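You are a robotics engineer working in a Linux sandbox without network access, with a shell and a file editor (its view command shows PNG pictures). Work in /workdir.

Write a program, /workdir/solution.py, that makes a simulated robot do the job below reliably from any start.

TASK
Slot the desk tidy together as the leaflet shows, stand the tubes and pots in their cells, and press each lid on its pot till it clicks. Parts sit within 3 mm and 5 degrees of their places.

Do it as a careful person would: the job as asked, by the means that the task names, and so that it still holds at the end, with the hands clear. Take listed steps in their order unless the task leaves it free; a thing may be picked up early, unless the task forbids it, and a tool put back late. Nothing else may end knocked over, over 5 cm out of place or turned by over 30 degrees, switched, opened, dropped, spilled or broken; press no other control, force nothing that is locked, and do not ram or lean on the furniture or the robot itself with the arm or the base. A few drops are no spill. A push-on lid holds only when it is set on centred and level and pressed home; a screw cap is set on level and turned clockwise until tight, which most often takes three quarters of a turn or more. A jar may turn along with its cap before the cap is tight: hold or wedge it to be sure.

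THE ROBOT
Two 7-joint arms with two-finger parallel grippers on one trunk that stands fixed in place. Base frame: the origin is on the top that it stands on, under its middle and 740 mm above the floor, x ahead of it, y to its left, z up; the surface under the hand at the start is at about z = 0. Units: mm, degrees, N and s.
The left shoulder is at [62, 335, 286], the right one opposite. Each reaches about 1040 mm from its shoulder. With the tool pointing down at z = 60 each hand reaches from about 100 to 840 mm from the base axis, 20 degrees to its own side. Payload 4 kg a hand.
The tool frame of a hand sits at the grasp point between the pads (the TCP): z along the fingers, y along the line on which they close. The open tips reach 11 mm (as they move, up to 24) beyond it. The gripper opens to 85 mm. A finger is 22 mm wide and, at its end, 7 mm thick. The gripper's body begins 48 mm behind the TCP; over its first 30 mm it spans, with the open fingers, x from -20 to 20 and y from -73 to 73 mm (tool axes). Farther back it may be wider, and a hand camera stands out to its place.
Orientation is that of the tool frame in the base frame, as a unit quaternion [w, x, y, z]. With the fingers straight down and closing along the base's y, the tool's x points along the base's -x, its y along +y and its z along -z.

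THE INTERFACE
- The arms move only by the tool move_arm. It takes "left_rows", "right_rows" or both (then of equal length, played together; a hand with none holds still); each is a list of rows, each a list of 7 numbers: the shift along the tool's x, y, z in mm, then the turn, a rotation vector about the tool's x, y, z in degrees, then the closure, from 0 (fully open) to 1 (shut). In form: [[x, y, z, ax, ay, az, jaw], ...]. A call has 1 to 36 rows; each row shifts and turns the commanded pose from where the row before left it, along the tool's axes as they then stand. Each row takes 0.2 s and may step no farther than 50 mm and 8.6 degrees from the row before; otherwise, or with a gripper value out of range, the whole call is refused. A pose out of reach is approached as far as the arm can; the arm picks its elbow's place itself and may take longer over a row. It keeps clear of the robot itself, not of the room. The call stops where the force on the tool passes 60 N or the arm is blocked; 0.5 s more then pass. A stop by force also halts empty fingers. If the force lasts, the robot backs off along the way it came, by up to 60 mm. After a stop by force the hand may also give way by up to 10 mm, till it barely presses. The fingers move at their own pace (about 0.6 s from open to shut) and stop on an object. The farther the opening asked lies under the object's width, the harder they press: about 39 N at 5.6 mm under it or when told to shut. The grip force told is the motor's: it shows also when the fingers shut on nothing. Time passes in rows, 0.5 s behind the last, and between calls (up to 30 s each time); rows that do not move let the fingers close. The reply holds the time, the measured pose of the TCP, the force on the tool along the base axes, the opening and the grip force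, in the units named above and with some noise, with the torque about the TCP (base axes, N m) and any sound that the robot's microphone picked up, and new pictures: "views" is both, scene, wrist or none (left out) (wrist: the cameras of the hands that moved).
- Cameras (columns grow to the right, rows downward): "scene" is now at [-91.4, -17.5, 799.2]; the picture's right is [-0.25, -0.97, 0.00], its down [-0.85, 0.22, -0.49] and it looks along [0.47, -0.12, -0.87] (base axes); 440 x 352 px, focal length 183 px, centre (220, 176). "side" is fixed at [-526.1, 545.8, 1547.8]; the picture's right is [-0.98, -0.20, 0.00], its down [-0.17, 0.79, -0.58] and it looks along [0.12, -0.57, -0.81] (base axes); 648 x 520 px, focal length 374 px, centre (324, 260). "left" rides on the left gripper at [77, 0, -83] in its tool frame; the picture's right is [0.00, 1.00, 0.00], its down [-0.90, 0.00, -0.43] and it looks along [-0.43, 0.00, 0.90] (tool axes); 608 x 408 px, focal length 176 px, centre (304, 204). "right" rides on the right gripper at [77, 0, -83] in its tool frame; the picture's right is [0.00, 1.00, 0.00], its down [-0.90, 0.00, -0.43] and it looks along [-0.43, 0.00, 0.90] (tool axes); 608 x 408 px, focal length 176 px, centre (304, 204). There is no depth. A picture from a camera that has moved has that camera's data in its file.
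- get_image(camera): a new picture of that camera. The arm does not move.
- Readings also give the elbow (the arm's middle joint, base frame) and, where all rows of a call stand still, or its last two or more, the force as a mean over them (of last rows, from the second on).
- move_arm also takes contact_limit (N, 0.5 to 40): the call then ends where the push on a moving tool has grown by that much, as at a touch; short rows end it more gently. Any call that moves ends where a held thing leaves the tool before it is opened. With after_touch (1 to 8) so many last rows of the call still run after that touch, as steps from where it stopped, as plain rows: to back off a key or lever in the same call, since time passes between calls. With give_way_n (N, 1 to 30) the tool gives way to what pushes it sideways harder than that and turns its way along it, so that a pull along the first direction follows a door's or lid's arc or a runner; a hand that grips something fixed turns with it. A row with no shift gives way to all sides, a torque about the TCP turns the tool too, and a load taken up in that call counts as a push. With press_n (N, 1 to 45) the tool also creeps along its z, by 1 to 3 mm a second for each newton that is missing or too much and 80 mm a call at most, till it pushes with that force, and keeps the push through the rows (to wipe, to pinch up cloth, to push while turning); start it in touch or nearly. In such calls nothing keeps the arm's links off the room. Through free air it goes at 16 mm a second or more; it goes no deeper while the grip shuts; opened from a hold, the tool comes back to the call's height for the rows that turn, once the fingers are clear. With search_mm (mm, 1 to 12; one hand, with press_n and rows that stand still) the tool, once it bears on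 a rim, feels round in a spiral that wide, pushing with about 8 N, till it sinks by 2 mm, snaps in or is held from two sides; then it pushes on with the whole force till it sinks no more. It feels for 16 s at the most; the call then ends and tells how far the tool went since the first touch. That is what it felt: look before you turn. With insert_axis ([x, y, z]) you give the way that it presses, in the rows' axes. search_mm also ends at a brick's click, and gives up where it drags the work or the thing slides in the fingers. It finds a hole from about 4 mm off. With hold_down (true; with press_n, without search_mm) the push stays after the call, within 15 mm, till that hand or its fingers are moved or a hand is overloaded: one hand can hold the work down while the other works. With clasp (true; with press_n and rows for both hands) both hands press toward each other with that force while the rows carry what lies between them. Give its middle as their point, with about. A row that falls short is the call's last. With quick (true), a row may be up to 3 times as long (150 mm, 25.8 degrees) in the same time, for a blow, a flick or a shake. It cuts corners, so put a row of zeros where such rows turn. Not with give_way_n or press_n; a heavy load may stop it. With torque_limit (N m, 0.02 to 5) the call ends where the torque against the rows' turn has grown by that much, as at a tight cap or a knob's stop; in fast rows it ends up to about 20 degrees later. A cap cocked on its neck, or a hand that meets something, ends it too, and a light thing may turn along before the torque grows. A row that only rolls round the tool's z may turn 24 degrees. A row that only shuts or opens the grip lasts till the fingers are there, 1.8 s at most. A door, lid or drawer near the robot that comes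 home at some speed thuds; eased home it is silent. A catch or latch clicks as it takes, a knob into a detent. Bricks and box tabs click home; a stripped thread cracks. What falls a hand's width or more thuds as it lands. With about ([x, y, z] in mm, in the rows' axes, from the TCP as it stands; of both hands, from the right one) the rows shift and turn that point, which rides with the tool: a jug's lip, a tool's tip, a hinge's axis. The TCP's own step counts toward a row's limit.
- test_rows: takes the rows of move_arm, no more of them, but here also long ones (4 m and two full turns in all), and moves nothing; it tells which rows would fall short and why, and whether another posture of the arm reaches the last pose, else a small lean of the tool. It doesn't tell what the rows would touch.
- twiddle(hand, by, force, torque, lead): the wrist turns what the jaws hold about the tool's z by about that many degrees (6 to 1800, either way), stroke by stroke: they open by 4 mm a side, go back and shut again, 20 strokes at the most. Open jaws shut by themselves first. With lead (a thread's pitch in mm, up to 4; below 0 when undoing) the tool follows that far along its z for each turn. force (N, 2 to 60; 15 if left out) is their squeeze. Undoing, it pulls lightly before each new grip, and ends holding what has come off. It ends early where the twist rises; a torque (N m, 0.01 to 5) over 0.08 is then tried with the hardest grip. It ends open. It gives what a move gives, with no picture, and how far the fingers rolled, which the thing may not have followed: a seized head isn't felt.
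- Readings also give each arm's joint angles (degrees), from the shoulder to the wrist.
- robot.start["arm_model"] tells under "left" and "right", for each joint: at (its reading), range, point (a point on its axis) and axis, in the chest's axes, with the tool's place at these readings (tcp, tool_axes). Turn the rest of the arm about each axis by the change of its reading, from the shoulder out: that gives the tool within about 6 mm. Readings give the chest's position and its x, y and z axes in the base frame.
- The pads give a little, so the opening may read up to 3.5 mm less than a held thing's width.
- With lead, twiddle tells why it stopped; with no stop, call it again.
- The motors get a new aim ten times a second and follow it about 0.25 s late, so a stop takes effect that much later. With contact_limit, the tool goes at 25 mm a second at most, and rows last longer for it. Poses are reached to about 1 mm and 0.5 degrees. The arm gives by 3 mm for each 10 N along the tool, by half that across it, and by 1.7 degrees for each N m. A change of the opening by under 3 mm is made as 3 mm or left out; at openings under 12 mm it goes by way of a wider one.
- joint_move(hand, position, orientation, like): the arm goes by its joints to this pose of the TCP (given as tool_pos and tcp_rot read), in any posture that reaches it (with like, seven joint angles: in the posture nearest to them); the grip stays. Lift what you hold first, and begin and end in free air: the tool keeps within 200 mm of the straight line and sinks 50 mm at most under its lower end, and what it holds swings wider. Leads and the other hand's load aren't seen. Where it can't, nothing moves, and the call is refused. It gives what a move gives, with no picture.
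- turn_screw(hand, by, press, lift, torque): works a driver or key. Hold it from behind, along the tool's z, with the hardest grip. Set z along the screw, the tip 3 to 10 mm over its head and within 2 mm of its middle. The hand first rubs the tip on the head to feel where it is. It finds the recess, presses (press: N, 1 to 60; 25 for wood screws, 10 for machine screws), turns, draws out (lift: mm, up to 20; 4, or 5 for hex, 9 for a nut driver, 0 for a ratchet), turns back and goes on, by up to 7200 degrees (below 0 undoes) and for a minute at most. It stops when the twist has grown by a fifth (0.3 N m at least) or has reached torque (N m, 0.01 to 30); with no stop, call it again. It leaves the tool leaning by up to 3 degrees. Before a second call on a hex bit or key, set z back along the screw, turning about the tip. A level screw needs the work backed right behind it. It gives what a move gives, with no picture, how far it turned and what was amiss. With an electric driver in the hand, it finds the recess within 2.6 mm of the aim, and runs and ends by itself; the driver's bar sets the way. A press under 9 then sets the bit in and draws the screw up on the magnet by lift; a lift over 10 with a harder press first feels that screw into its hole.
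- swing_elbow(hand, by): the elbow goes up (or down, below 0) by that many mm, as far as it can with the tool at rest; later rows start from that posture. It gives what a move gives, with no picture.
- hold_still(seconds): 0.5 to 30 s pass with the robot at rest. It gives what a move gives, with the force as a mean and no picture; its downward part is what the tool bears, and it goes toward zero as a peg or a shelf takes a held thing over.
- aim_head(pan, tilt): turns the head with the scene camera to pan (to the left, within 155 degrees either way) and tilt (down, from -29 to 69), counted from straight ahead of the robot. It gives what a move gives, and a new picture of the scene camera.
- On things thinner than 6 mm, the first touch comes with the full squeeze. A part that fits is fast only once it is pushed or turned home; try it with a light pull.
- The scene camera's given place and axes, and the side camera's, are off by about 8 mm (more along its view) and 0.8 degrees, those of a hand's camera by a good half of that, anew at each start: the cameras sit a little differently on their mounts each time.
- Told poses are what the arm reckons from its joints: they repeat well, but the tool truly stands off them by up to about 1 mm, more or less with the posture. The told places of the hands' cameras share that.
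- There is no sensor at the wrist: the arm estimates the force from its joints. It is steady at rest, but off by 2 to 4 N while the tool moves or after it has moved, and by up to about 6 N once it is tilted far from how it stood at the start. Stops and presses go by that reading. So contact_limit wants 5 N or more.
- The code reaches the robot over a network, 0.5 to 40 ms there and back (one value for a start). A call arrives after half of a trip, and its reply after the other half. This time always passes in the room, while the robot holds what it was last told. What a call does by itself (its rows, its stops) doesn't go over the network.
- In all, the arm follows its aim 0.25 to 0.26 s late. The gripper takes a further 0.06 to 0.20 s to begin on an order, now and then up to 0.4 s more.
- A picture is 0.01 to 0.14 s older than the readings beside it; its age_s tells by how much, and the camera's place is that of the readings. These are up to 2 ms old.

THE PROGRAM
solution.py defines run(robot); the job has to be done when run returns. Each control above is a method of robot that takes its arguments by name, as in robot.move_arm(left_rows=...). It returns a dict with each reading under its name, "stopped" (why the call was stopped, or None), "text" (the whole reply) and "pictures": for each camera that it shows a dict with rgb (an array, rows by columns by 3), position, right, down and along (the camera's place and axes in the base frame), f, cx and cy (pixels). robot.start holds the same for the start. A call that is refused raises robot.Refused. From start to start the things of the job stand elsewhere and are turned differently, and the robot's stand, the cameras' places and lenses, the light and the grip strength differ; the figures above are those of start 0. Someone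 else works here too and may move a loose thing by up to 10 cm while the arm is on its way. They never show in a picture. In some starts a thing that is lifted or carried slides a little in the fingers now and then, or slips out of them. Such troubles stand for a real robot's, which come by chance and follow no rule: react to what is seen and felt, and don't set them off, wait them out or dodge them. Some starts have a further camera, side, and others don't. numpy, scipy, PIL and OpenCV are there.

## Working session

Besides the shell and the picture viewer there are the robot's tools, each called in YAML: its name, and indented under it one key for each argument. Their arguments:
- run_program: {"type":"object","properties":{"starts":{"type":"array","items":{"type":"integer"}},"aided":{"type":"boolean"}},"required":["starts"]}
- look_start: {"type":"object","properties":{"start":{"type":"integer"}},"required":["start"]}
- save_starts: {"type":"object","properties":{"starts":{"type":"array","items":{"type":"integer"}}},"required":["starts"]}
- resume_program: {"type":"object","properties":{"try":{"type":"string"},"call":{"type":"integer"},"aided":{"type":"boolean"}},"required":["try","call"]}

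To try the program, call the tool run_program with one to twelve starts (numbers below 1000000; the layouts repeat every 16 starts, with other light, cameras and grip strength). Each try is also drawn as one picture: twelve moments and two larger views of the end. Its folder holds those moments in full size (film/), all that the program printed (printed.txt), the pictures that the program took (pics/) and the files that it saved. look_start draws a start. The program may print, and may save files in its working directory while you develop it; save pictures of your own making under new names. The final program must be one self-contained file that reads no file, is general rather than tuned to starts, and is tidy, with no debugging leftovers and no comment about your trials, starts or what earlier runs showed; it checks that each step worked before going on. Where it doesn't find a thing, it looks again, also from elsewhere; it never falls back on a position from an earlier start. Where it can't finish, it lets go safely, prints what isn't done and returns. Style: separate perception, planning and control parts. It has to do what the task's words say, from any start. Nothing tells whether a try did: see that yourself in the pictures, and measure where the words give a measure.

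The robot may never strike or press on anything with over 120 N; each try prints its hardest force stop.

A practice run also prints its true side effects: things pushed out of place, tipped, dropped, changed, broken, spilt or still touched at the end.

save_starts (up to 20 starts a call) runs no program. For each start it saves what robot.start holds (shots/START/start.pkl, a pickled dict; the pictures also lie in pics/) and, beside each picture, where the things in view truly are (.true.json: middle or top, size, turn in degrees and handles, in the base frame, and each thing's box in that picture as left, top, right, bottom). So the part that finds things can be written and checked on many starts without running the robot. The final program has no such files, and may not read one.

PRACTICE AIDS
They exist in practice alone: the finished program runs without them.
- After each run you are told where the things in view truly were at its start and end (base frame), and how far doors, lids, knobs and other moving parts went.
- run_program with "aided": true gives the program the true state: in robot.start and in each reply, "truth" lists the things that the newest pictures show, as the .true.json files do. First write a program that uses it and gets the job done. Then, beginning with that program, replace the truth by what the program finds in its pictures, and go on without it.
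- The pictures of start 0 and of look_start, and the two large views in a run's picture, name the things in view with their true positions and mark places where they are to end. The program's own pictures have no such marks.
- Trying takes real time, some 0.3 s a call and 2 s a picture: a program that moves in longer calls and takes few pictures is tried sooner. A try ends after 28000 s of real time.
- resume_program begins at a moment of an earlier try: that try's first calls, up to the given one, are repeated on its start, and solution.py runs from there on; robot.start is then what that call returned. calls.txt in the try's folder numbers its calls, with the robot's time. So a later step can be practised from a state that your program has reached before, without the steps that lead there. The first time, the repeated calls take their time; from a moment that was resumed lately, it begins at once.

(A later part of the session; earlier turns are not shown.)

```bash
cd /workdir; cat dev/src/20_view.py dev/src/22_search.py
```

```text
# ======================================================================================
# Perception: pictures and the fitting of edges
# ======================================================================================

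class View:
    """A picture of a hand's camera, with the pose of the tool at which it was taken."""

    def __init__(self, picture, tool, opening, mount):
        self.rgb = np.asarray(picture["rgb"], np.float32)
        self.shade = np.log(self.rgb.mean(2) + 15.0)
        self.focal = float(picture["f"])
        self.centre = np.array([picture["cx"] - 0.5, picture["cy"] - 0.5])
        self.tool, self.opening = tool, opening
        self.remount(mount)

    def remount(self, mount):
        self.mount = mount
        self.camera = self.tool @ mount
        self.free = self._free_pixels()

    def _free_pixels(self):
        """The pixels that the hand itself does not cover."""
        covered = np.zeros(self.rgb.shape[:2], np.uint8)
        for box in gripper_boxes(self.opening):
            corners = np.array(list(itertools.product(*box.T)))
            corners[:, 2] = np.maximum(corners[:, 2], -90.0)
            pixels = self.project(corners, self.mount)
            cv2.fillConvexPoly(covered, cv2.convexHull(np.round(pixels).astype(np.int32)), 1)
        covered = cv2.dilate(covered, np.ones((7, 7), np.uint8))
        covered[:3], covered[-3:], covered[:, :3], covered[:, -3:] = 1, 1, 1, 1
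        return 1 - covered

    def project(self, points, camera=None):
        local = (camera or self.camera).local(points)
        return self.centre + self.focal * local[..., :2] / np.maximum(local[..., 2:], 1.0)

    def grain(self, points):
        """How long a stretch of a level face one pixel covers at each point."""
        way = points - self.camera.pos
        depth = np.maximum(way @ self.camera.rot[:, 2], 1.0)
        return np.sqrt(depth ** 3 / np.maximum(-way[..., 2], 1.0)) / self.focal

    def pick(self, image, pixels, method=cv2.INTER_LINEAR):
        """The image's values at any array of pixel positions."""
        pixels = np.clip(pixels, -50, 5000).astype(np.float32)
        flat = pixels.reshape(len(pixels), -1, 2)
        values = cv2.remap(image, flat[..., 0], flat[..., 1], method)
        return values.reshape(pixels.shape[:-1] + image.shape[2:])

    def sees(self, points, blockers=(), margin=1.5):
        seen = self.pick(self.free, self.project(points), cv2.INTER_NEAREST) > 0
        for blocker in blockers:
            seen &= ~blocker.hides(self.camera.pos, points, margin)
        return seen

    def colours(self, points, blockers=()):
        """The colours of those of the points that are in sight."""
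        if not len(points):
            return np.zeros((0, 3), np.float32)
        return self.pick(self.rgb, self.project(points))[self.sees(points, blockers)]


@dataclass
class Edges:
    """Points on a thing's edges, in its own frame.

    Across each edge, going the way of `across`, the colour mix `mix` (weights of the logarithms
    of red, green and blue) falls; with ANY_CHANGE the colour just changes."""
    points: np.ndarray
    along: np.ndarray
    across: np.ndarray
    mix: np.ndarray
    label: np.ndarray

    def __add__(self, other):
        return Edges(*(np.concatenate(pair) for pair in zip(vars(self).values(), vars(other).values())))

    def __radd__(self, nothing):
        return self

    def __getitem__(self, chosen):
        return Edges(*(values[chosen] for values in vars(self).values()))

    def __len__(self):
        return len(self.points)


BRIGHTNESS = (0.3, 0.5, 0.2)
REDNESS = (1.0, -1.0, 0.0)
WOODINESS = (1.0, -0.5, 0.0)
GREEN = (0.0, 1.0, 0.0)
BLUE = (0.0, 0.0, 1.0)
ANY_CHANGE = (0.0, 0.0, 0.0)
FLUTES = -1


def line_edge(start, end, across, mix=BRIGHTNESS, label=0, spacing=5.0):
    start, end = np.array(start, float), np.array(end, float)
    count = max(1, round(np.linalg.norm(end - start) / spacing))
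    share = (np.arange(count)[:, None] + 0.5) / count
    return Edges(start + share * (end - start), np.tile(unit(end - start), (count, 1)),
                 np.tile(np.array(across, float), (count, 1)), np.tile(mix, (count, 1)), np.full(count, label))


def circle_edge(radius, z, outward, mix=BRIGHTNESS, label=0, count=48):
    radial = circle(1.0, 0.0, count)
    return Edges(radius * radial + z * UP, np.cross(UP, radial), outward * radial,
                 np.tile(mix, (count, 1)), np.full(count, label))


def silhouette(view, pose, bodies, mix, label=0, spacing=4.0):
    """The outline that a thing made of convex bodies, each given by its corners, shows in the view."""
    eye, solids, outline = pose.local(view.camera.pos), [Solid(corners) for corners in bodies], []
    for corners, solid in zip(bodies, solids):
        ring = corners[cv2.convexHull(view.project(pose.apply(corners)).astype(np.float32), returnPoints=False).ravel()]
        normals = unit(np.cross(np.roll(ring, -1, 0) - ring, ring - eye))
        edges = sum(line_edge(start, end, normal * np.sign(normal @ (start - corners.mean(0))), mix, label, spacing)
                    for start, end, normal in zip(ring, np.roll(ring, -1, 0), normals))
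        for other in solids:
            if other is not solid:
                edges = edges[~other.hides(eye, 4 * edges.points - 3 * eye, 1.0)]
        outline.append(edges)
    return sum(outline)


@dataclass
class Match:
    """Where a picture shows the edge points that it could show."""
    view: View
    edges: Edges
    pixels: np.ndarray
    normals: np.ndarray
    expected: int

    def misfit(self, pose, camera=None):
        """How far each point lies outside its edge in the picture, in pixels."""
        shown = self.view.project(pose.apply(self.edges.points), camera)
        return ((shown - self.pixels) * self.normals).sum(-1)


def match_edges(view, edges, pose, reach, blockers=(), contrast=0.06):
    """Looks, up to `reach` pixels to either side of each edge point, for the steepest fall."""
    edges = edges[view.sees(pose.apply(edges.points), blockers)]
    if not len(edges):
        return Match(view, edges, np.zeros((0, 2)), np.zeros((0, 2)), 0)
    world = pose.apply(edges.points)
    pixels = view.project(world)
    along = unit(view.project(world + 0.1 * edges.along @ pose.rot.T) - pixels)
    normals = np.stack([-along[:, 1], along[:, 0]], -1)
    normals *= np.sign(((view.project(world + 0.1 * edges.across @ pose.rot.T) - pixels) * normals).sum(-1))[:, None]
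    offsets = np.arange(-reach - 1.0, reach + 1.01, 0.25)
    grid = (pixels[:, None, None] + offsets[None, :, None, None] * normals[:, None, None]
            + np.arange(-1.5, 1.6)[None, None, :, None] * along[:, None, None])
    colours = view.pick(view.rgb, grid, cv2.INTER_CUBIC).mean(2)
    steps = (colours[:, :-6] - colours[:, 6:]) / (colours.mean(1, keepdims=True) + 12.0)
    fall = np.where(edges.mix.any(1)[:, None], (steps * edges.mix[:, None]).sum(-1), np.sqrt((steps ** 2).mean(-1)))
    offsets = offsets[3:-3]
    peak = (fall[:, 1:-1] >= fall[:, :-2]) & (fall[:, 1:-1] >= fall[:, 2:])
    nearness = 1.0 - 0.4 * (offsets[1:-1] / reach) ** 2
    best = (fall[:, 1:-1] * peak * nearness).argmax(1) + 1
    index = np.arange(len(best))
    before, at, after = fall[index, best - 1], fall[index, best], fall[index, best + 1]
    found = offsets[best] + 0.125 * np.clip((before - after) / np.minimum(before - 2 * at + after, -1e-9), -2, 2)
    good = peak[index, best - 1] & (at > contrast)
    return Match(view, edges[good], (pixels + found[:, None] * normals)[good], normals[good], len(edges))


def match_flutes(view, panel, placed, pose, reach, blockers=()):
    """Looks to either side of a panel's top edge for the zigzag of its corrugation.

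    `placed` is the panel's pose in the frame of the thing that is fitted."""
    period = FLUTE / math.hypot(1.0, panel.slope)
    middles = np.arange(period - panel.half_length, panel.half_length - period, period)
    edges = Edges(placed.apply(np.c_[np.full_like(middles, panel.zigzag), middles, panel.top(middles)]),
                  *(np.tile(row, (len(middles), 1)) for row in (placed.rot[:, 1], placed.rot[:, 0], BRIGHTNESS)),
                  np.full(len(middles), FLUTES))
    world, along = pose.apply(edges.points), pose.rot @ placed.rot @ [0.0, 1.0, panel.slope]
    lengthwise = view.project(world + period * along) - view.project(world)
    seen = view.sees(world, blockers, -0.5) & (np.linalg.norm(lengthwise, axis=1) > 3.2)
    edges, world, lengthwise = edges[seen], world[seen], lengthwise[seen]
    if not len(edges):
        return Match(view, edges, np.zeros((0, 2)), np.zeros((0, 2)), 0)
    across = pose.rot @ placed.rot[:, 0]
    offsets, steps = 0.25 * np.arange(-4 * reach - 5, 4 * reach + 6), np.arange(-9.5, 10.0) / 8
    grid = world[:, None, None] + offsets[:, None, None] * across + period * steps[:, None] * along
    window = np.hanning(len(steps) + 2)[1:-1]
    shades = view.pick(view.shade, view.project(grid), cv2.INTER_CUBIC)
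    waves = (shades - (shades @ window / window.sum())[..., None]) @ (window * np.exp(2j * np.pi * steps)) / window.sum()
    left, right = waves[:, :-10], waves[:, 10:]
    strength = np.abs(left - right) - np.abs(left + right)
    best = strength.argmax(1)
    good = (strength.max(1) > 0.015) & (best > 0) & (best < strength.shape[1] - 1)
    pixels = view.project(world + offsets[best + 5, None] * across)
    return Match(view, edges[good], pixels[good], unit(lengthwise[good, ::-1] * [-1, 1]), len(edges))


@dataclass
class Fit:
    pose: Pose
    matches: list

    def share(self, *labels, within=0.9):
        """The share of the edge points in view that lie on an edge of the picture."""
        return self.count(*labels, within=within) / max(1, sum(match.expected for match in self.matches))

    def count(self, *labels, within=0.9):
        return sum(int(((np.abs(match.misfit(self.pose)) < within)
                        & (np.isin(match.edges.label, labels) | (not labels))).sum()) for match in self.matches)


FLAT = (60.0, 60.0, 0.0, 0.0, 0.0, 30.0)


def fit_edges(views, edges, guess, slack=FLAT, reaches=(5, 3, 2), blockers=(), contrast=0.06, panels=()):
    """Moves a thing from the guess till its edges, and the tops of its panels, lie on those of the pictures.

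    `slack` tells how far it is expected to be off, along and about each of its own axes."""
    slack = np.array(slack, float)
    loose = slack > 0
    change, matches = np.zeros(loose.sum()), []

    def moved(values):
        six = np.zeros(6)
        six[loose] = values
        return guess.nudged(six)

    def misfits(values):
        pose = moved(values)
        return np.concatenate([match.misfit(pose) for match in matches] + [0.5 * values / slack[loose]])

    for reach in reaches:
        pose = moved(change)
        matches = [match_edges(view, edges(view, pose) if callable(edges) else edges, pose, reach, blockers, contrast)
                   for view in views if edges is not None]
        matches += [match_flutes(view, panel, placed, pose, reach + 0.5, blockers) for view in views for panel, placed in panels]
        change = least_squares(misfits, change, loss="cauchy", f_scale=reach / 4, max_nfev=25, xtol=1e-4).x
    return Fit(moved(change), matches)


class Area:
    """A grid over a part of the table."""

    def __init__(self, low, high, step=2.0):
        self.step = step
        self.x, self.y = np.meshgrid(np.arange(low[0], high[0], step), np.arange(low[1], high[1], step))

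    def slopes(self, views, z, mix):
        """Which way the colour mix rises at the height z, as a mean over the views that show the place."""
        points = np.stack([self.x, self.y, np.full_like(self.x, z)], -1)
        total, seen = np.zeros((2, *self.x.shape), np.float32), np.zeros(self.x.shape, np.float32)
        for view in views:
            pixels = view.project(points)
            shown = view.pick(view.free, pixels, cv2.INTER_NEAREST) * (view.grain(points) < 5.0)
            if shown.any():
                image = cv2.GaussianBlur(view.pick(np.log(view.rgb + 12.0) @ np.float32(mix), pixels), (0, 0), 0.8)
                slope = np.array(np.gradient(image, self.step)[::-1])
                total += shown * slope / (np.hypot(*slope) + 0.025)
                seen += shown
        return total / np.maximum(seen, min(len(views), 2.0))

    def search(self, views, edges, yaws=(0.0,), count=1, apart=20.0):
        """The places, best first, where a thing's level edges agree with the views: (score, pose) pairs."""
        kinds, kind = np.unique(np.c_[edges.points[:, 2], edges.mix], axis=0, return_inverse=True)
        slopes = [self.slopes(views, row[0], row[1:]) for row in kinds]
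        radius = math.ceil(np.linalg.norm(edges.points[:, :2], axis=1).max() / self.step) + 1
        best, best_yaw = np.full(self.x.shape, -1.0), np.zeros(self.x.shape)
        for yaw in yaws:
            cells = np.round(edges.points @ about_z(yaw).T / self.step).astype(int) + radius
            across, score = edges.across @ about_z(yaw).T, 0.0
            for index, slope in enumerate(slopes):
                chosen = kind.ravel() == index
                for axis in (0, 1):
                    kernel = np.zeros((2 * radius + 1,) * 2, np.float32)
                    np.add.at(kernel, (cells[chosen, 1], cells[chosen, 0]), -across[chosen, axis] / len(edges))
                    score = score + cv2.filter2D(slope[axis], -1, kernel, borderType=cv2.BORDER_CONSTANT)
            best_yaw[score > best] = yaw
            best = np.maximum(best, score)
        found = []
        for _ in range(count):
            at = np.unravel_index(best.argmax(), best.shape)
            found.append((float(best[at]), level(self.x[at], self.y[at], 0.0, best_yaw[at])))
            best[np.hypot(self.x - self.x[at], self.y - self.y[at]) < apart] = -1.0
        return found


def around(place, radius, step=2.0):
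    return Area(place[:2] - radius, place[:2] + radius, step)


TABLE = ((-40.0, -520.0), (700.0, 440.0))
```

```bash
cd /workdir; cat dev/src/25_base.py dev/src/26_parts.py dev/src/28_held.py
```

```text
GROOVE_EDGE, SIDE_EDGE, BACK_EDGE, RED_EDGE = range(4)


def base_edges(outline):
    (hu, hv), (gu, gv), z = BASE_HALF, GROOVE_HALF, BASE_TOP
    edges = sum(line_edge([u + s * gu, -gv + 5, z], [u + s * gu, gv - 5, z], [-s, 0, 0], label=GROOVE_EDGE)
                for u in GROOVES for s in (-1, 1))
    edges += sum(line_edge([s * hu, -gv + 4, z], [s * hu, hv - 4, z], [s, 0, 0], outline, SIDE_EDGE) for s in (-1, 1))
    edges += line_edge([-hu + 4, hv, z], [hu - 4, hv, z], [0, 1, 0], outline, BACK_EDGE, 3)
    edges += sum(line_edge([u + 7, -gv, z], [u + PITCH - 7, -gv, z], [0, -1, 0], GREEN, RED_EDGE, 3)
                 for u in GROOVES[:-1])
    return edges + line_edge([-hu + 4, -hv, z], [hu - 4, -hv, z], [0, -1, 0], REDNESS, RED_EDGE, 3)


BASE_EDGES = base_edges(BRIGHTNESS)
SHADED_BASE_EDGES = base_edges(WOODINESS)


def calibrate(views, base):
    """The camera's true mount and the base's pose, from views of the bare base."""
    start = views[0].mount
    places = [fit_edges([view], BASE_EDGES, base, (60, 60, 8, 0, 0, 30), (7, 5, 3, 2)) for view in views]
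    matches = [place.matches[0] for place in places if place.share() > 0.5]
    slack = np.array([5.0, 5.0, 8.0, 1.0, 1.0, 1.0, 50.0, 50.0, 0.1, 30.0, 1.0])

    def unpack(values):
        return start.nudged(values[:6]), base.nudged([*values[6:9], 0.0, 0.0, values[9]])

    def misfits(values):
        mount, pose = unpack(values)
        return np.concatenate([match.misfit(pose, match.view.tool @ mount) + values[10] * (match.edges.mix[:, 1] > 0)
                               for match in matches])

    values = np.zeros(11)
    for scale in (2.0, 0.5, 0.4):
        values = least_squares(lambda v: np.r_[misfits(v), 0.3 * v / slack], values, loss="soft_l1", f_scale=scale).x
        mount, pose = unpack(values)
        for view in views:
            view.remount(mount)
        matches = [match_edges(view, BASE_EDGES, pose, 2) for view in views]
    return mount, Fit(pose, matches)


def front_redness(views, base):
    """How much redder the views show the base's front edge than its back edge."""
    def redness(v):
        points = base.apply([[u, v, BASE_TOP] for u in np.arange(-90.0, 91.0, 6.0)])
        colours = np.concatenate([view.colours(points) for view in views]) + 12.0
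        return np.median(np.log(colours) @ REDNESS) if len(colours) else 0.0

    return redness(-FRONT_STRIPE) - redness(FRONT_STRIPE)


def find_bare_base(view):
    """The base as one view shows it, with a camera that may sit some way off its told place."""
    plain = BASE_EDGES[BASE_EDGES.label == GROOVE_EDGE]
    (_, guess), = Area(*TABLE, 3.0).search([view], BASE_EDGES[BASE_EDGES.label != RED_EDGE], np.arange(0.0, 180.0, 3.0))
    guess = fit_edges([view], plain, guess, (60, 0, 10, 0, 0, 30), (3, 2)).pose
    fits = [fit_edges([view], BASE_EDGES, guess.nudged([0, along, 0, 0, 0, yaw]), (60, 60, 10, 0, 0, 30), (3, 2, 2))
            for yaw in (0.0, 180.0) for along in (-3.5, 3.5)]
    return max(fits, key=lambda fit: front_redness([view], fit.pose) + fit.share())


def tidy_edges(scene):
    """The base's edges that the fitted panels leave open."""
    edges = SHADED_BASE_EDGES
    for panel in set(SLOPING) & set(scene.fitted):
        edges = edges[(edges.label != GROOVE_EDGE) | (np.abs(edges.points[:, 0] - panel.home.pos[0]) > 5.0)]
    return edges


def fit_tidy(views, scene, guess, blockers=(), reaches=(4, 3, 2), grid_only=False):
    """The base's pose near the guess, by its own edges and by the tops of the panels in it."""
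    blockers = [*blockers, *replace(scene, base=guess).solids()]
    panels = [(part, part.home) for part in scene.fitted if isinstance(part, Panel)]
    edges = None if grid_only and len(panels) == len(SLOPING + SLOTTED) else tidy_edges(scene)
    return fit_edges(views, edges, guess, (2, 2, 0, 0, 0, 1), reaches, blockers, panels=panels)


def find_tidy(views, scene, blockers=()):
    """The base's pose after it has been moved."""
    yaws = scene.base.yaw + np.arange(-60.0, 61.0, 3.0)
    places = around(scene.base.pos, 140.0, 3.0).search(views, tidy_edges(scene), yaws, count=8, apart=10.0)
    fits = [fit_tidy(views, scene, fit_tidy(views, scene, place, blockers, (6, 4)).pose, blockers) for _, place in places]
    return max(fits, key=lambda fit: fit.share() * min(1.0, fit.count() / 60))


def tray_edges(rack, z, mix):
    corners = block(rack.half, 0.0)[[0, 2, 6, 4]] + z * UP
    return sum(line_edge(a + 3 * unit(b - a), b - 3 * unit(b - a), unit((a + b) * [1, 1, 0]), mix, spacing=3.0)
               for a, b in zip(corners, np.roll(corners, -1, 0)))


def fit_rack(views, rack, guess, panels):
    """The rack's pose near the guess, by its tray and by the panels that still stand in it."""
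    seats = [(panel, rack.seat(panel)) for panel in panels]
    blockers = [Solid((guess @ seat).apply(panel.corners())) for panel, seat in seats]
    return fit_edges(views, tray_edges(rack, RACK_TOP, (0.6, 0.4, 0.0)), guess, FLAT, (4, 2, 2), blockers, panels=seats)


def find_rack(views, close_views, rack, base):
    """The full rack: found by its outline against the mat, turned the right way by its panels' tops."""
    bodies = [block(rack.half, RACK_TOP)] + [rack.seat(panel).apply(panel.corners()) for panel in rack.panels]
    places = Area(*TABLE, 3.0).search(views, tray_edges(rack, 0.7 * RACK_TOP, REDNESS), np.arange(0.0, 180.0, 3.0), 6, 40.0)
    fits = [fit_edges(views, lambda view, pose: silhouette(view, pose, bodies, REDNESS), spun(place, spin),
                      FLAT, (4, 2, 2), contrast=0.12)
            for _, place in places for spin in (0.0, 180.0) if apart(place, base) > 100.0]
    place = max(fits, key=Fit.share).pose
    return max((fit_rack(views + close_views, rack, spun(place, spin), rack.panels) for spin in (0.0, 180.0)),
               key=lambda fit: fit.count(FLUTES))


def fit_standing_panel(views, panel, guess, blockers=()):
    """Where an upright panel's top edge lies, across its board."""
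    return fit_edges(views, None, guess, (3, 0, 0, 0, 0, 2), (3, 2), blockers, panels=[(panel, level(0, 0, 0))])


def tint(part, colours):
    """How well each of the colours agrees with the part's, from 0 to 1."""
    hue, saturation, _ = cv2.cvtColor(np.float32(colours)[None] / 255.0, cv2.COLOR_RGB2HSV)[0].T
    least = 0.12 if part.colour[1] > 30.0 else 0.33
    return np.exp(-(wrap(hue - part.colour[0]) / part.colour[1]) ** 2) * np.clip((saturation - least) / 0.15, 0.0, 1.0)


def chroma(part):
    """The colour mix in which the part stands out, whatever the light."""
    logs = np.log(cv2.cvtColor(np.float32([[[part.colour[0], 0.65, 1.0]]]), cv2.COLOR_HSV2RGB)[0, 0])
    return tuple(2.0 * (logs - logs.mean()) / np.ptp(logs))


def colour_share(part, views, pose, blockers=()):
    """How much of a cup's wall, or of a lid's disc, shows the part's colour."""
    colours = []
    for view in views:
        if isinstance(part, Lid):
            points = np.r_[circle(13.0, LID_DISC), circle(18.0, LID_DISC)]
        else:
            points = np.concatenate([circle(CUP_RADIUS, z) for z in np.linspace(8.0, part.height - 8.0, 6)])
            facing = (unit(pose.local(view.camera.pos) - points) * points)[:, :2].sum(1) / CUP_RADIUS
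            points = points[facing > 0.15]
        colours.append(view.colours(pose.apply(points), blockers))
    colours = np.concatenate(colours)
    return float(tint(part, colours).mean()) if len(colours) > 8 else 0.0


KNOB = 1


def top_edges(part):
    """The edges of a cup's white rim, or of a lid's disc."""
    if isinstance(part, Lid):
        return circle_edge(CUP_RADIUS, (PLUG + LID_DISC) / 2, 1.0, chroma(part))
    return circle_edge(CUP_BORE, part.height, -1.0) + circle_edge(CUP_RADIUS, part.height, 1.0, BLUE)


def fit_round(views, part, guess, blockers=(), reaches=(4, 2, 2)):
    """A cup's or a lid's pose near the guess."""
    def lid_edges(view, pose):
        disc = silhouette(view, pose, [cylinder(CUP_RADIUS, PLUG, LID_DISC)], ANY_CHANGE, spacing=3.0)
        return disc + circle_edge(KNOB_RADIUS, part.height, 1.0, BLUE, KNOB, 20)

    edges = lid_edges if isinstance(part, Lid) else top_edges(part)
    return fit_edges(views, edges, guess, (20, 20, 0, 0, 0, 0), reaches, blockers, 0.12)


@dataclass
class Sighting:
    sureness: float
    pose: Pose


def sight_round(views, part, guess, blockers=()):
    """A cup or a lid near the guess, and how sure it is by shape and colour that it is this one."""
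    fit = fit_round(views, part, guess, blockers)
    sureness = fit.share(within=1.2) * min(1.0, fit.count(within=1.2) / 16) * colour_share(part, views, fit.pose, blockers)
    if isinstance(part, Lid):
        sureness *= min(1.0, 6.0 * fit.share(KNOB, within=1.2))
    return Sighting(sureness * (0.7 if isinstance(part, Lid) else 1.0), fit.pose)


def find_round(views, part, area, scene):
    """The likeliest place in the area for a cup or a lid that stands on the table."""
    taken = [pose for other, pose in scene.poses(but=[part]).items() if not isinstance(other, Panel)]
    places = [place for _, place in area.search(views, top_edges(part), count=8)
              if all(apart(place, pose) > 35.0 for pose in taken)]
    sightings = [sight_round(views, part, place, scene.solids(but=[part])) for place in places]
    return max(sightings, key=lambda sighting: sighting.sureness, default=Sighting(0.0, None))


def flute_pattern(view, panel, held, along):
    """The zigzag on a held panel's top edge at these places along it, free of light and shade."""
    points = np.stack(np.broadcast_arrays(panel.zigzag + np.array([-1.3, 0.0, 1.3]), along[:, None], panel.top(along)[:, None]), -1)
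    pixels = view.project(held.apply(points), view.mount)
    left, middle, right = view.pick(view.shade, pixels, cv2.INTER_CUBIC).T
    pattern = np.array([left - right, 0.5 * (left + middle + right) / 3])
    pattern -= gaussian_filter1d(pattern, 12.0)
    return pattern / np.sqrt(gaussian_filter1d((pattern ** 2).sum(0), 16.0) + 0.03 ** 2)


def panel_slip(panel, held, before, now):
    """The panel's pose in the tool's frame, from how its top edge has moved since the view `before`."""
    along = np.arange(-panel.half_length - 25.0, panel.half_length + 25.0, 0.25)
    old, new = (flute_pattern(view, panel, held, along) for view in (before, now))
    chosen = np.flatnonzero(np.abs(along) < panel.half_length + 1.0)[::3]
    eye, pivot = held.local(now.mount.pos) @ [0, 1, 1j], held.local(np.zeros(3)) @ [0, 1, 1j] - 14j
    edge = along[chosen] + 1j * panel.top(along[chosen])

    def likeness(slips):
        moved = (edge - pivot) * np.exp(1j * np.radians(slips[:, 2:])) + pivot + slips[:, :1] + 1j * slips[:, 1:2]
        ray = moved - eye
        seen_at = eye.real + ray.real * (panel.top(eye.real) - eye.imag) / (ray.imag - panel.slope * ray.real)
        return sum(np.interp(seen_at, along, b) @ a[chosen] for a, b in zip(old, new)) / len(chosen)

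    slips = np.array(list(itertools.product(np.arange(-12, 12.1, 0.75), np.arange(-15, 6.1, 1.0), np.arange(-12, 12.1, 1.0))))
    fine = np.array(list(itertools.product(np.linspace(-1, 1, 9), repeat=3)))
    for _ in range(2):
        scores = likeness(slips) - 0.012 * np.linalg.norm(slips, axis=1)
        slip = slips[scores.argmax()]
        slips = slip + fine
    middle = np.array([0.0, pivot.real, pivot.imag])
    moved = Pose(middle + [0.0, slip[0], slip[1]], turn([slip[2], 0.0, 0.0])) @ level(*-middle)
    return held @ moved if likeness(slip[None])[0] > likeness(np.zeros((1, 3)))[0] + 0.05 else held


def round_slip(part, held, before, now):
    """A cup's or a lid's pose in the tool's frame, from how its outline has moved since the view `before`."""
    def outline(view, pose):
        if isinstance(part, Lid):
            return silhouette(view, pose, [cylinder(CUP_RADIUS, PLUG, LID_DISC)], chroma(part), spacing=2.0)
        wall = silhouette(view, pose, [cylinder(CUP_RADIUS, 0.0, part.height)], chroma(part), spacing=3.0)
        return wall[wall.points[:, 2] < part.height - 6.0] + top_edges(part)

    def fit(view, guess):
        slack = (5, 1, 0, 0, 0, 0) if isinstance(part, Lid) else (0.6, 0.1, 0.3, 0.1, 1.0, 0)
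        found = fit_edges([view], outline, view.tool @ guess, slack, (5, 3, 2), contrast=0.12)
        return view.tool.inverse() @ found.pose, found.count()

    old, _ = fit(before, held)
    fits = [fit(now, old)]
    if isinstance(part, Cup):
        top = old.nudged([0, 0, part.height, 0, 0, 0])
        fits += [fit(now, top.nudged([0, 0, -sunk, 0, tilt, 0]) @ level(0, 0, -part.height))
                 for tilt in (-5.0, 0.0, 5.0) for sunk in (0.0, 5.0)]
    slip = old.inverse() @ max(fits, key=lambda pair: pair[1] + 6 * (pair is fits[0]))[0]
    top_moved = np.linalg.norm(slip.apply(part.height * UP) - part.height * UP)
    return held @ slip if top_moved > 1.5 or np.linalg.norm(turn_vector(slip.rot)) > 1.3 else held


@dataclass
class Hold:
    """A part in a hand: the tool's pose in the part's frame, as taken and as it now is, and the view at the grip."""
    part: Part
    taken: Pose
    grasp: Pose
    reference: View

    def update(self, view):
        if isinstance(self.part, Panel):
            self.grasp = panel_slip(self.part, self.taken.inverse(), self.reference, view).inverse()

    def pose(self, tool):
        return tool @ self.grasp.inverse()

    def solid(self, tool):
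        return Solid(self.pose(tool).apply(self.part.corners()))
```

```bash
cd /workdir; cat dev/src/35_plan.py dev/src/40_arm.py
```

```text
# ======================================================================================
# Planning
# ======================================================================================

TALLEST = BASE_TOP + max(tube.height for tube in TUBES)
LOOKING_HEIGHT = TALLEST + 40.0
SWINGING_HEIGHT = TALLEST + 100.0
COLUMN_RADIUS = 52.0
LEAFLET_FOOT, LEAFLET_SLOPE = 75.0, 1.3


def robot_outline(arms):
    """Points on the robot's post and on the columns of its arms."""
    plate = [[x, y, 115.0] for x in (-70, 0, 40, 70) for y in (-22, 0, 22)]
    pole = [circle(22.0, z, 10) + [10.0 - 0.146 * (z - 110.0), 0.0, 0.0] for z in range(110, 600, 30)]
    columns = [circle(COLUMN_RADIUS, z, 16) + [*arm.shoulder[:2], 0.0] for arm in arms for z in range(20, 380, 30)]
    return np.concatenate([plate, circle(42.0, 80.0), *pole, *columns])


def leaflet_outline(scene, free):
    """Points on the slope of the leaflets, which lean back behind the slotted panels, except at a free place."""
    rack = scene.racks[RACKS[1]]
    points = rack.apply([[LEAFLET_FOOT + back, y, LEAFLET_SLOPE * back]
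                         for back in range(0, 200, 10) for y in range(-230, 600, 15)])
    return points[np.abs(rack.local(points)[:, 1] - rack.local(free)[1]) > 45.0]


def clearance(tool, opening, points):
    """How near the hand comes to any of the points; below zero it overlaps them."""
    local = tool.local(points)
    local = local[(np.abs(local[:, :2]).max(1) < 125.0) & (local[:, 2] < 50.0)]
    boxes = np.concatenate([gripper_boxes(opening), CAMERA_AND_WRIST])
    outside = np.abs(local[:, None] - boxes.mean(1)) - np.abs(boxes[:, 1] - boxes[:, 0]) / 2
    distance = np.linalg.norm(np.maximum(outside, 0.0), axis=-1) + np.minimum(outside.max(-1), 0.0)
    return distance.min(initial=30.0)


def approach_opening(part):
    return part.width + (10.0 if isinstance(part, Panel) else 14.0)


def gripping_opening(part):
    return part.width - 4.0 if isinstance(part, Cup) else 0.0


def release_opening(part):
    return part.width + (5.0 if isinstance(part, Cup) else 7.0)


def grasps(part):
    """The ways to hold the part, cheapest first: (cost, the tool's pose in the part's frame)."""
    def hold(top, depth, heading=0.0, lean=0.0, along=0.0):
        reach = tip_reach(part.width) * math.cos(math.radians(lean)) + 7.0 * math.sin(math.radians(lean))
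        return pointing_down([0.0, along, top - depth + reach], heading, lean)

    if isinstance(part, Panel):
        ways = [(1.2 * (20.0 - depth) + 0.5 * abs(along) + 3.0 * (heading < 0), hold(part.top(along), depth, heading, 0, along))
                for depth in (20.0, 14.0) for heading in (90.0, -90.0) for along in (0.0, -12.0, 12.0, -28.0, 28.0)]
    else:
        depths = (12.0,) if isinstance(part, Lid) else (20.0, 15.0, 11.5)
        ways = [(0.4 * lean + 0.4 * (depths[0] - depth), hold(part.height, depth, 0.0, lean))
                for depth in depths for lean in (0.0, 12.0, 24.0, 34.0)]
    return sorted(ways, key=lambda way: way[0])


@dataclass
class Plan:
    """Which arm holds a part how, and how the part's frame is spun where it is taken and where it is put."""
    arm: object
    grasp: Pose
    spin_from: float
    spin_to: float
    cost: float


def pose_cost(arm, tool, opening, points):
    """How awkward it is to come down to this pose; infinite where it can't be done."""
    low, high = arm.posture(tool), arm.posture(tool.at_height(LOOKING_HEIGHT + 60.0))
    if low is None or high is None or abs(low[6]) > 158.0:
        return math.inf
    room = clearance(tool, opening, points)
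    strain = max(0.0, 45.0 - high[3]) + max(0.0, low[3] - 130.0) + max(0.0, abs(low[6]) - 140.0)
    return 0.4 * strain + (60.0 / (room + 1.0) if room > 0.0 else 60.0 - 30.0 * room)


def obstacles(part, scene, arms):
    others = [pose.apply(other.outline()) for other, pose in scene.poses(but=[part]).items()]
    return np.concatenate([robot_outline(arms), leaflet_outline(scene, scene.poses()[part].pos), *others])


def plans(part, target, scene, arms, working):
    """The better ways to take the part to the target pose, best first."""
    points = obstacles(part, scene, arms)
    ends = [(place, opening, points[np.linalg.norm(points[:, :2] - place.pos[:2], axis=1) < 260.0])
            for place, opening in ((scene.poses()[part], approach_opening(part)), (target, release_opening(part)))]
    spins = np.array([0.0] if isinstance(part, Panel) else np.arange(0.0, 360.0, 10.0))
    found = []
    for cost, grasp in grasps(part):
        if len(found) > 3 and cost > min(plan.cost for plan in found):
            break
        for arm in arms:
            costs, rolls = [], []
            for place, opening, near in ends:
                tools = [spun(place, spin) @ grasp for spin in spins]
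                costs.append(np.array([pose_cost(arm, tool, opening, near) for tool in tools]))
                rolls.append(np.array([arm.roll(tool) for tool in tools]))
            total = (cost + 5.0 * (arm is not working) + costs[0][:, None] + costs[1]
                     + 0.01 * (np.abs(rolls[0][:, None] - rolls[1]) + np.abs(rolls[0][:, None] - arm.joints[6])))
            first, second = np.unravel_index(total.argmin(), total.shape)
            if np.isfinite(total.min()):
                found.append(Plan(arm, grasp, spins[first], spins[second], total.min()))
    return sorted(found, key=lambda plan: plan.cost)


def straight(start, goal, step=40.0, spin=None):
    """Poses along the straight way to the goal; `spin` is the turn about the vertical on the way."""
    spin = wrap(goal.heading - start.heading) if spin is None else spin
    rest = turn_vector((about_z(spin) @ start.rot).T @ goal.rot)
    count = max(1, math.ceil(max(np.linalg.norm(goal.pos - start.pos) / step, (abs(spin) + np.linalg.norm(rest)) / 8.4)))
    return [Pose(start.pos + share * (goal.pos - start.pos), about_z(share * spin) @ start.rot @ turn(share * rest))
            for share in np.arange(1, count + 1) / count]


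def kept_off(arm, tool):
    """The pose moved out from the post and the arm's own column, to where the hand can turn freely."""
    for centre, radius in ((np.zeros(2), 150.0), (arm.shoulder[:2], 210.0)):
        way = tool.pos[:2] - centre
        tool = tool.shifted(np.r_[unit(way) * max(0.0, radius - np.linalg.norm(way)), 0.0])
    return tool


def route(arm, goal, height):
    """Rows that go up to the height at least, across without overrunning the last joint, and down to the goal."""
    start, end = (pose.at_height(max(pose.pos[2], height)) for pose in (arm.aim, goal))
    roll = arm.roll(end) - arm.joints[6] - wrap(arm.roll(start) - arm.joints[6])
    spin = wrap(arm.way(end) - arm.way(start)) - arm.mirror * roll
    across = [kept_off(arm, pose) for pose in straight(kept_off(arm, start), kept_off(arm, end), spin=spin)]
    poses = [arm.aim]
    for pose in [start, kept_off(arm, start), *across, end, goal]:
        step = poses[-1].inverse() @ pose
        if np.linalg.norm(step.pos) > 0.01 or np.linalg.norm(turn_vector(step.rot)) > 0.01:
            poses += straight(poses[-1], pose, 45.0)
        if (pose is start or pose is end) and abs(pose.pos[2] - (arm.aim if pose is start else goal).pos[2]) > 20.0:
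            poses.append(pose)
    return poses[1:] or [goal]


def viewpoint(arm, target, heading, lean=0.0, distance=250.0, aside=0.0):
    """A tool pose from which the camera has the target in clear view."""
    tool = pointing_down(np.zeros(3), heading, lean)
    sight = about_z(heading) @ turn([0.0, -lean - 15.0, 0.0]) @ -UP
    tool = tool.shifted(target - distance * sight - tool.rot @ CAMERA_MOUNT.pos + aside * tool.rot[:, 1])
    tool = kept_off(arm, tool.at_height(max(tool.pos[2], LOOKING_HEIGHT)))
    return tool if abs(arm.roll(tool)) < 160.0 else viewpoint(arm, target, heading + 15.0, lean, distance, aside)


def overhead(arm, target):
    """A tool pose that has the camera straight above the target, with the wrist turned little."""
    def above(heading):
        tool = pointing_down([*target[:2], max(LOOKING_HEIGHT, target[2] + 70.0)], heading)
        return tool.shifted(-CAMERA_MOUNT.pos[0] * tool.rot[:, 0])

    def cost(tool):
        roll = arm.roll(tool)
        return 4.0 * apart(tool, kept_off(arm, tool)) + abs(roll - arm.joints[6]) + 10.0 * max(0.0, abs(roll) - 150.0)

    return kept_off(arm, min((above(arm.aim.heading + spin) for spin in range(0, 360, 15)), key=cost))


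def calibration_poses(arm, base):
    """Poses that show the base from all round, in the order that turns the wrist least."""
    way = bearing(base.pos - arm.shoulder)
    poses = [viewpoint(arm, base.apply(BASE_TOP * UP), way + heading, lean, distance, aside)
             for heading, lean, distance, aside in ((60, 0, 280, -60), (75, -12, 240, 60), (150, 10, 260, 60),
                                                    (170, -10, 240, -60), (240, 0, 240, 30), (300, 0, 240, -30))]
    return sorted(poses, key=arm.roll, reverse=bool(arm.joints[6] > 0))


def overview_poses(arm, place, distance=300.0):
    """Poses that show a place from three sides, as far as the arm reaches them."""
    way = bearing(place - arm.shoulder)
    poses = [viewpoint(arm, place, way + heading, 0.0, distance) for heading in (90.0, 180.0, 270.0)]
    return sorted((pose for pose in poses if arm.posture(pose) is not None), key=arm.roll, reverse=bool(arm.joints[6] > 0))


def tilt_in(panel, hold, aside):
    """A sloping panel's way into its groove, which is hardly longer than it, as poses in the base's frame.

    One lower corner dips in first, slides to the groove's end, and the rest is let down after it."""
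    end = -1.0 if hold.taken.heading > 0 else 1.0
    u = panel.home.pos[0] + aside

    def corner_at(v, z, pitch):
        return Pose([u, end * v, z], turn([-end * pitch, 0.0, 0.0])) @ level(0.0, -end * panel.half_length, 0.0)

    near, far = panel.half_length - 3.5, panel.half_length + 0.9
    dip = [corner_at(near, z, 4.0) for z in np.linspace(BASE_TOP + 3.0, BASE_TOP - 5.0, 5)]
    slide = [corner_at(v, BASE_TOP - 5.0, 4.0) for v in np.linspace(near, far, 5)[1:]]
    let_down = [corner_at(far + 1.2 * share, BASE_TOP - 5.0, 4.0 - 4.0 * share) for share in np.arange(1, 7) / 6]
    sink = [corner_at(far + 1.2, z, 0.0) for z in np.linspace(BASE_TOP - 6.5, GROOVE_FLOOR - 3.5, 5)]
    return dip, slide + let_down + sink


def entry_height(part):
    """How far above its place a part is still free of the tidy."""
    if isinstance(part, Panel):
        return part.height + 5.0
    return 14.0 if isinstance(part, Lid) else 70.0 if part in TUBES else 56.0


def survey_poses(arm):
    """Two high poses that show the arm's half of the table, and one that keeps it out of the other's way."""
    if arm.side == "left":
        return [pointing_down([250, 60, 380], 90), pointing_down([400, 150, 380], 180)], pointing_down([330, 480, 360], 170)
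    return [pointing_down([400, -270, 380], 180), pointing_down([220, -170, 380], 270)], pointing_down([330, -500, 360], 190)


# ======================================================================================
# Control
# ======================================================================================

GIVE = 0.38


class Arm:
    """One arm: its readings, its moves and its camera."""

    def __init__(self, robot, side):
        self.robot, self.side = robot, side
        self.mirror = 1.0 if side == "left" else -1.0
        self.mount = CAMERA_MOUNT
        self.reply = robot.start
        self.aim = self.pose
        self.asked = self.opening
        joints = np.array(robot.start["arm_model"][side]["point"]) + robot.start["chest position"]
        self.shoulder = np.array([*joints[0, :2], joints[1, 2]])
        self.upper_arm = np.linalg.norm(joints[3] - joints[1])
        self.forearm = np.linalg.norm(joints[5] - joints[3])
        self.hand_length = np.linalg.norm(self.pose.pos - joints[5])

    @property
    def pose(self):
        w, x, y, z = self.reply[f"{self.side}_tcp_rot"]
        return Pose(self.reply[f"{self.side}_tool_pos"], Rotation.from_quat([x, y, z, w]).as_matrix())

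    @property
    def opening(self):
        return self.reply[f"{self.side}_opening"]

    @property
    def force(self):
        return np.array(self.reply[f"{self.side}_contact_force"])

    @property
    def joints(self):
        return np.array(self.reply[f"{self.side}_joint angles"])

    def posture(self, tool):
        """The joint angles for a pose with the fingers down and the elbow up; None out of reach."""
        wrist = tool.pos - self.hand_length * tool.rot[:, 2] - self.shoulder
        span, a, b = np.linalg.norm(wrist), self.upper_arm, self.forearm
        bend = (span ** 2 - a ** 2 - b ** 2) / (2 * a * b)
        if not -0.81 < bend < 0.97:
            return None
        elbow = math.degrees(math.acos(bend))
        lift = math.degrees(math.acos(wrist[2] / span) - math.acos((span ** 2 + a ** 2 - b ** 2) / (2 * a * span)))
        return np.array([-self.mirror * bearing(wrist), lift, 0.0, elbow, 0.0, 180.0 - lift - elbow, self.roll(tool)])

    def way(self, tool):
        """The bearing of the wrist from the shoulder."""
        return bearing(tool.pos - self.hand_length * tool.rot[:, 2] - self.shoulder)

    def roll(self, tool):
        """The angle of the last joint."""
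        return wrap(180.0 + self.mirror * (self.way(tool) - tool.heading))

    def _rows(self, poses):
        closure = float(np.clip(1.0 - self.asked / FULL_OPENING, 0.0, 1.0))
        rows, before = [], self.aim
        for pose in poses:
            step = before.inverse() @ pose
            rows.append([*map(float, step.pos), *map(float, turn_vector(step.rot)), closure])
            before = pose
        return rows

    def follow(self, poses, **options):
        """Moves through the poses, one a row.  Returns why it stopped early, or None."""
        for first in range(0, len(poses), 36):
            part = poses[first:first + 36]
            self.reply = self.robot.move_arm(**{f"{self.side}_rows": self._rows(part)}, **options)
            way = np.linalg.norm(part[-1].pos - self.aim.pos)
            off = part[-1].inverse() @ self.pose
            six = np.r_[off.pos, turn_vector(off.rot)]
            short = np.linalg.norm(six[:3]) > 6.0 or np.linalg.norm(six[3:]) > 3.0
            if self.reply["stopped"] or "press_n" in options or short:
                self.aim = self.pose
                return self.reply["stopped"] or (None if "press_n" in options else "fell short")
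            # Rows are steps from the pose last commanded, which is known only by where the tool got to.
            trust = 0.7 if way > 60.0 else 0.3
            self.aim = part[-1].nudged(six * np.repeat([trust, 0.3 * trust], 3))
        return None

    def move(self, goal, step=40.0, **options):
        return self.follow(straight(self.aim, goal, step), **options)

    def settle(self, goal, within=0.5, angle=0.4, tries=4):
        """Trims the aim till the measured pose is at the goal."""
        for _ in range(tries):
            shift, twist = goal.pos - self.pose.pos, turn_vector(goal.rot @ self.pose.rot.T)
            if np.linalg.norm(shift[:2]) < within and abs(shift[2]) < 1.0 and np.abs(twist).max() < angle:
                break
            trim = np.where(np.abs(twist) < 0.8 * angle, 0.0, 0.6 * twist)
            self.move(Pose(self.aim.pos + 0.6 * shift, turn(trim) @ self.aim.rot))

    def guide(self, start, poses, **options):
        """Follows the poses with the trim that the tool has got at the start."""
        trim = start.inverse() @ self.aim
        return self.follow([pose @ trim for pose in poses], **options)

    def press(self, force, **options):
        """Presses straight down and eases off again.  Returns whether a click was heard."""
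        self.follow([self.aim] * 10, press_n=force, **options)
        sounds = " ".join(line for line in self.reply["text"].splitlines() if "heard" in line)
        self.aim = self.pose.shifted(-GIVE * max(0.0, self.force[2]) * UP)
        self.move(self.pose, 4.0)
        return "snap" in sounds or "click" in sounds

    def grip(self, opening):
        self.asked = opening
        self.follow([self.aim] * 3)

    def look(self):
        self.follow([self.aim], views="wrist")
        picture = self.reply["pictures"][self.side]
        axes = np.array([picture["right"], picture["down"], picture["along"]]).T
        tool = Pose(self.pose.pos, Rotation.from_matrix(axes @ CAMERA_MOUNT.rot.T).as_matrix())
        return View(picture, tool, self.opening, self.mount)

    def swing_to(self, goal):
        """Goes to a pose in free air by the joints, which also brings a strayed elbow back up."""
        joints = self.posture(goal)
        if joints is not None:
            x, y, z, w = Rotation.from_matrix(goal.rot).as_quat()
            with contextlib.suppress(self.robot.Refused):
                self.reply = self.robot.joint_move(hand=self.side, position=goal.pos.tolist(),
                                                   orientation=[w, x, y, z], like=joints.tolist())
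                self.aim = self.pose

    def travel(self, goal, height, load=0.0):
        """Goes over to the goal, at the height at least.  Returns why it didn't get there, or None.

        `load` tells how far a held part hangs below the fingers."""
        swing = not load and (apart(self.aim, goal) > 220.0 or abs(self.joints[2]) > 25.0)
        for _ in range(3):
            if swing:
                start, end = (pose.at_height(max(pose.pos[2], SWINGING_HEIGHT + load)) for pose in (self.aim, goal))
                self.move(start)
                self.swing_to(kept_off(self, end))
            stopped = self.follow(route(self, goal, height))
            swing = stopped == "fell short"
            if not swing:
                break
        return stopped
```

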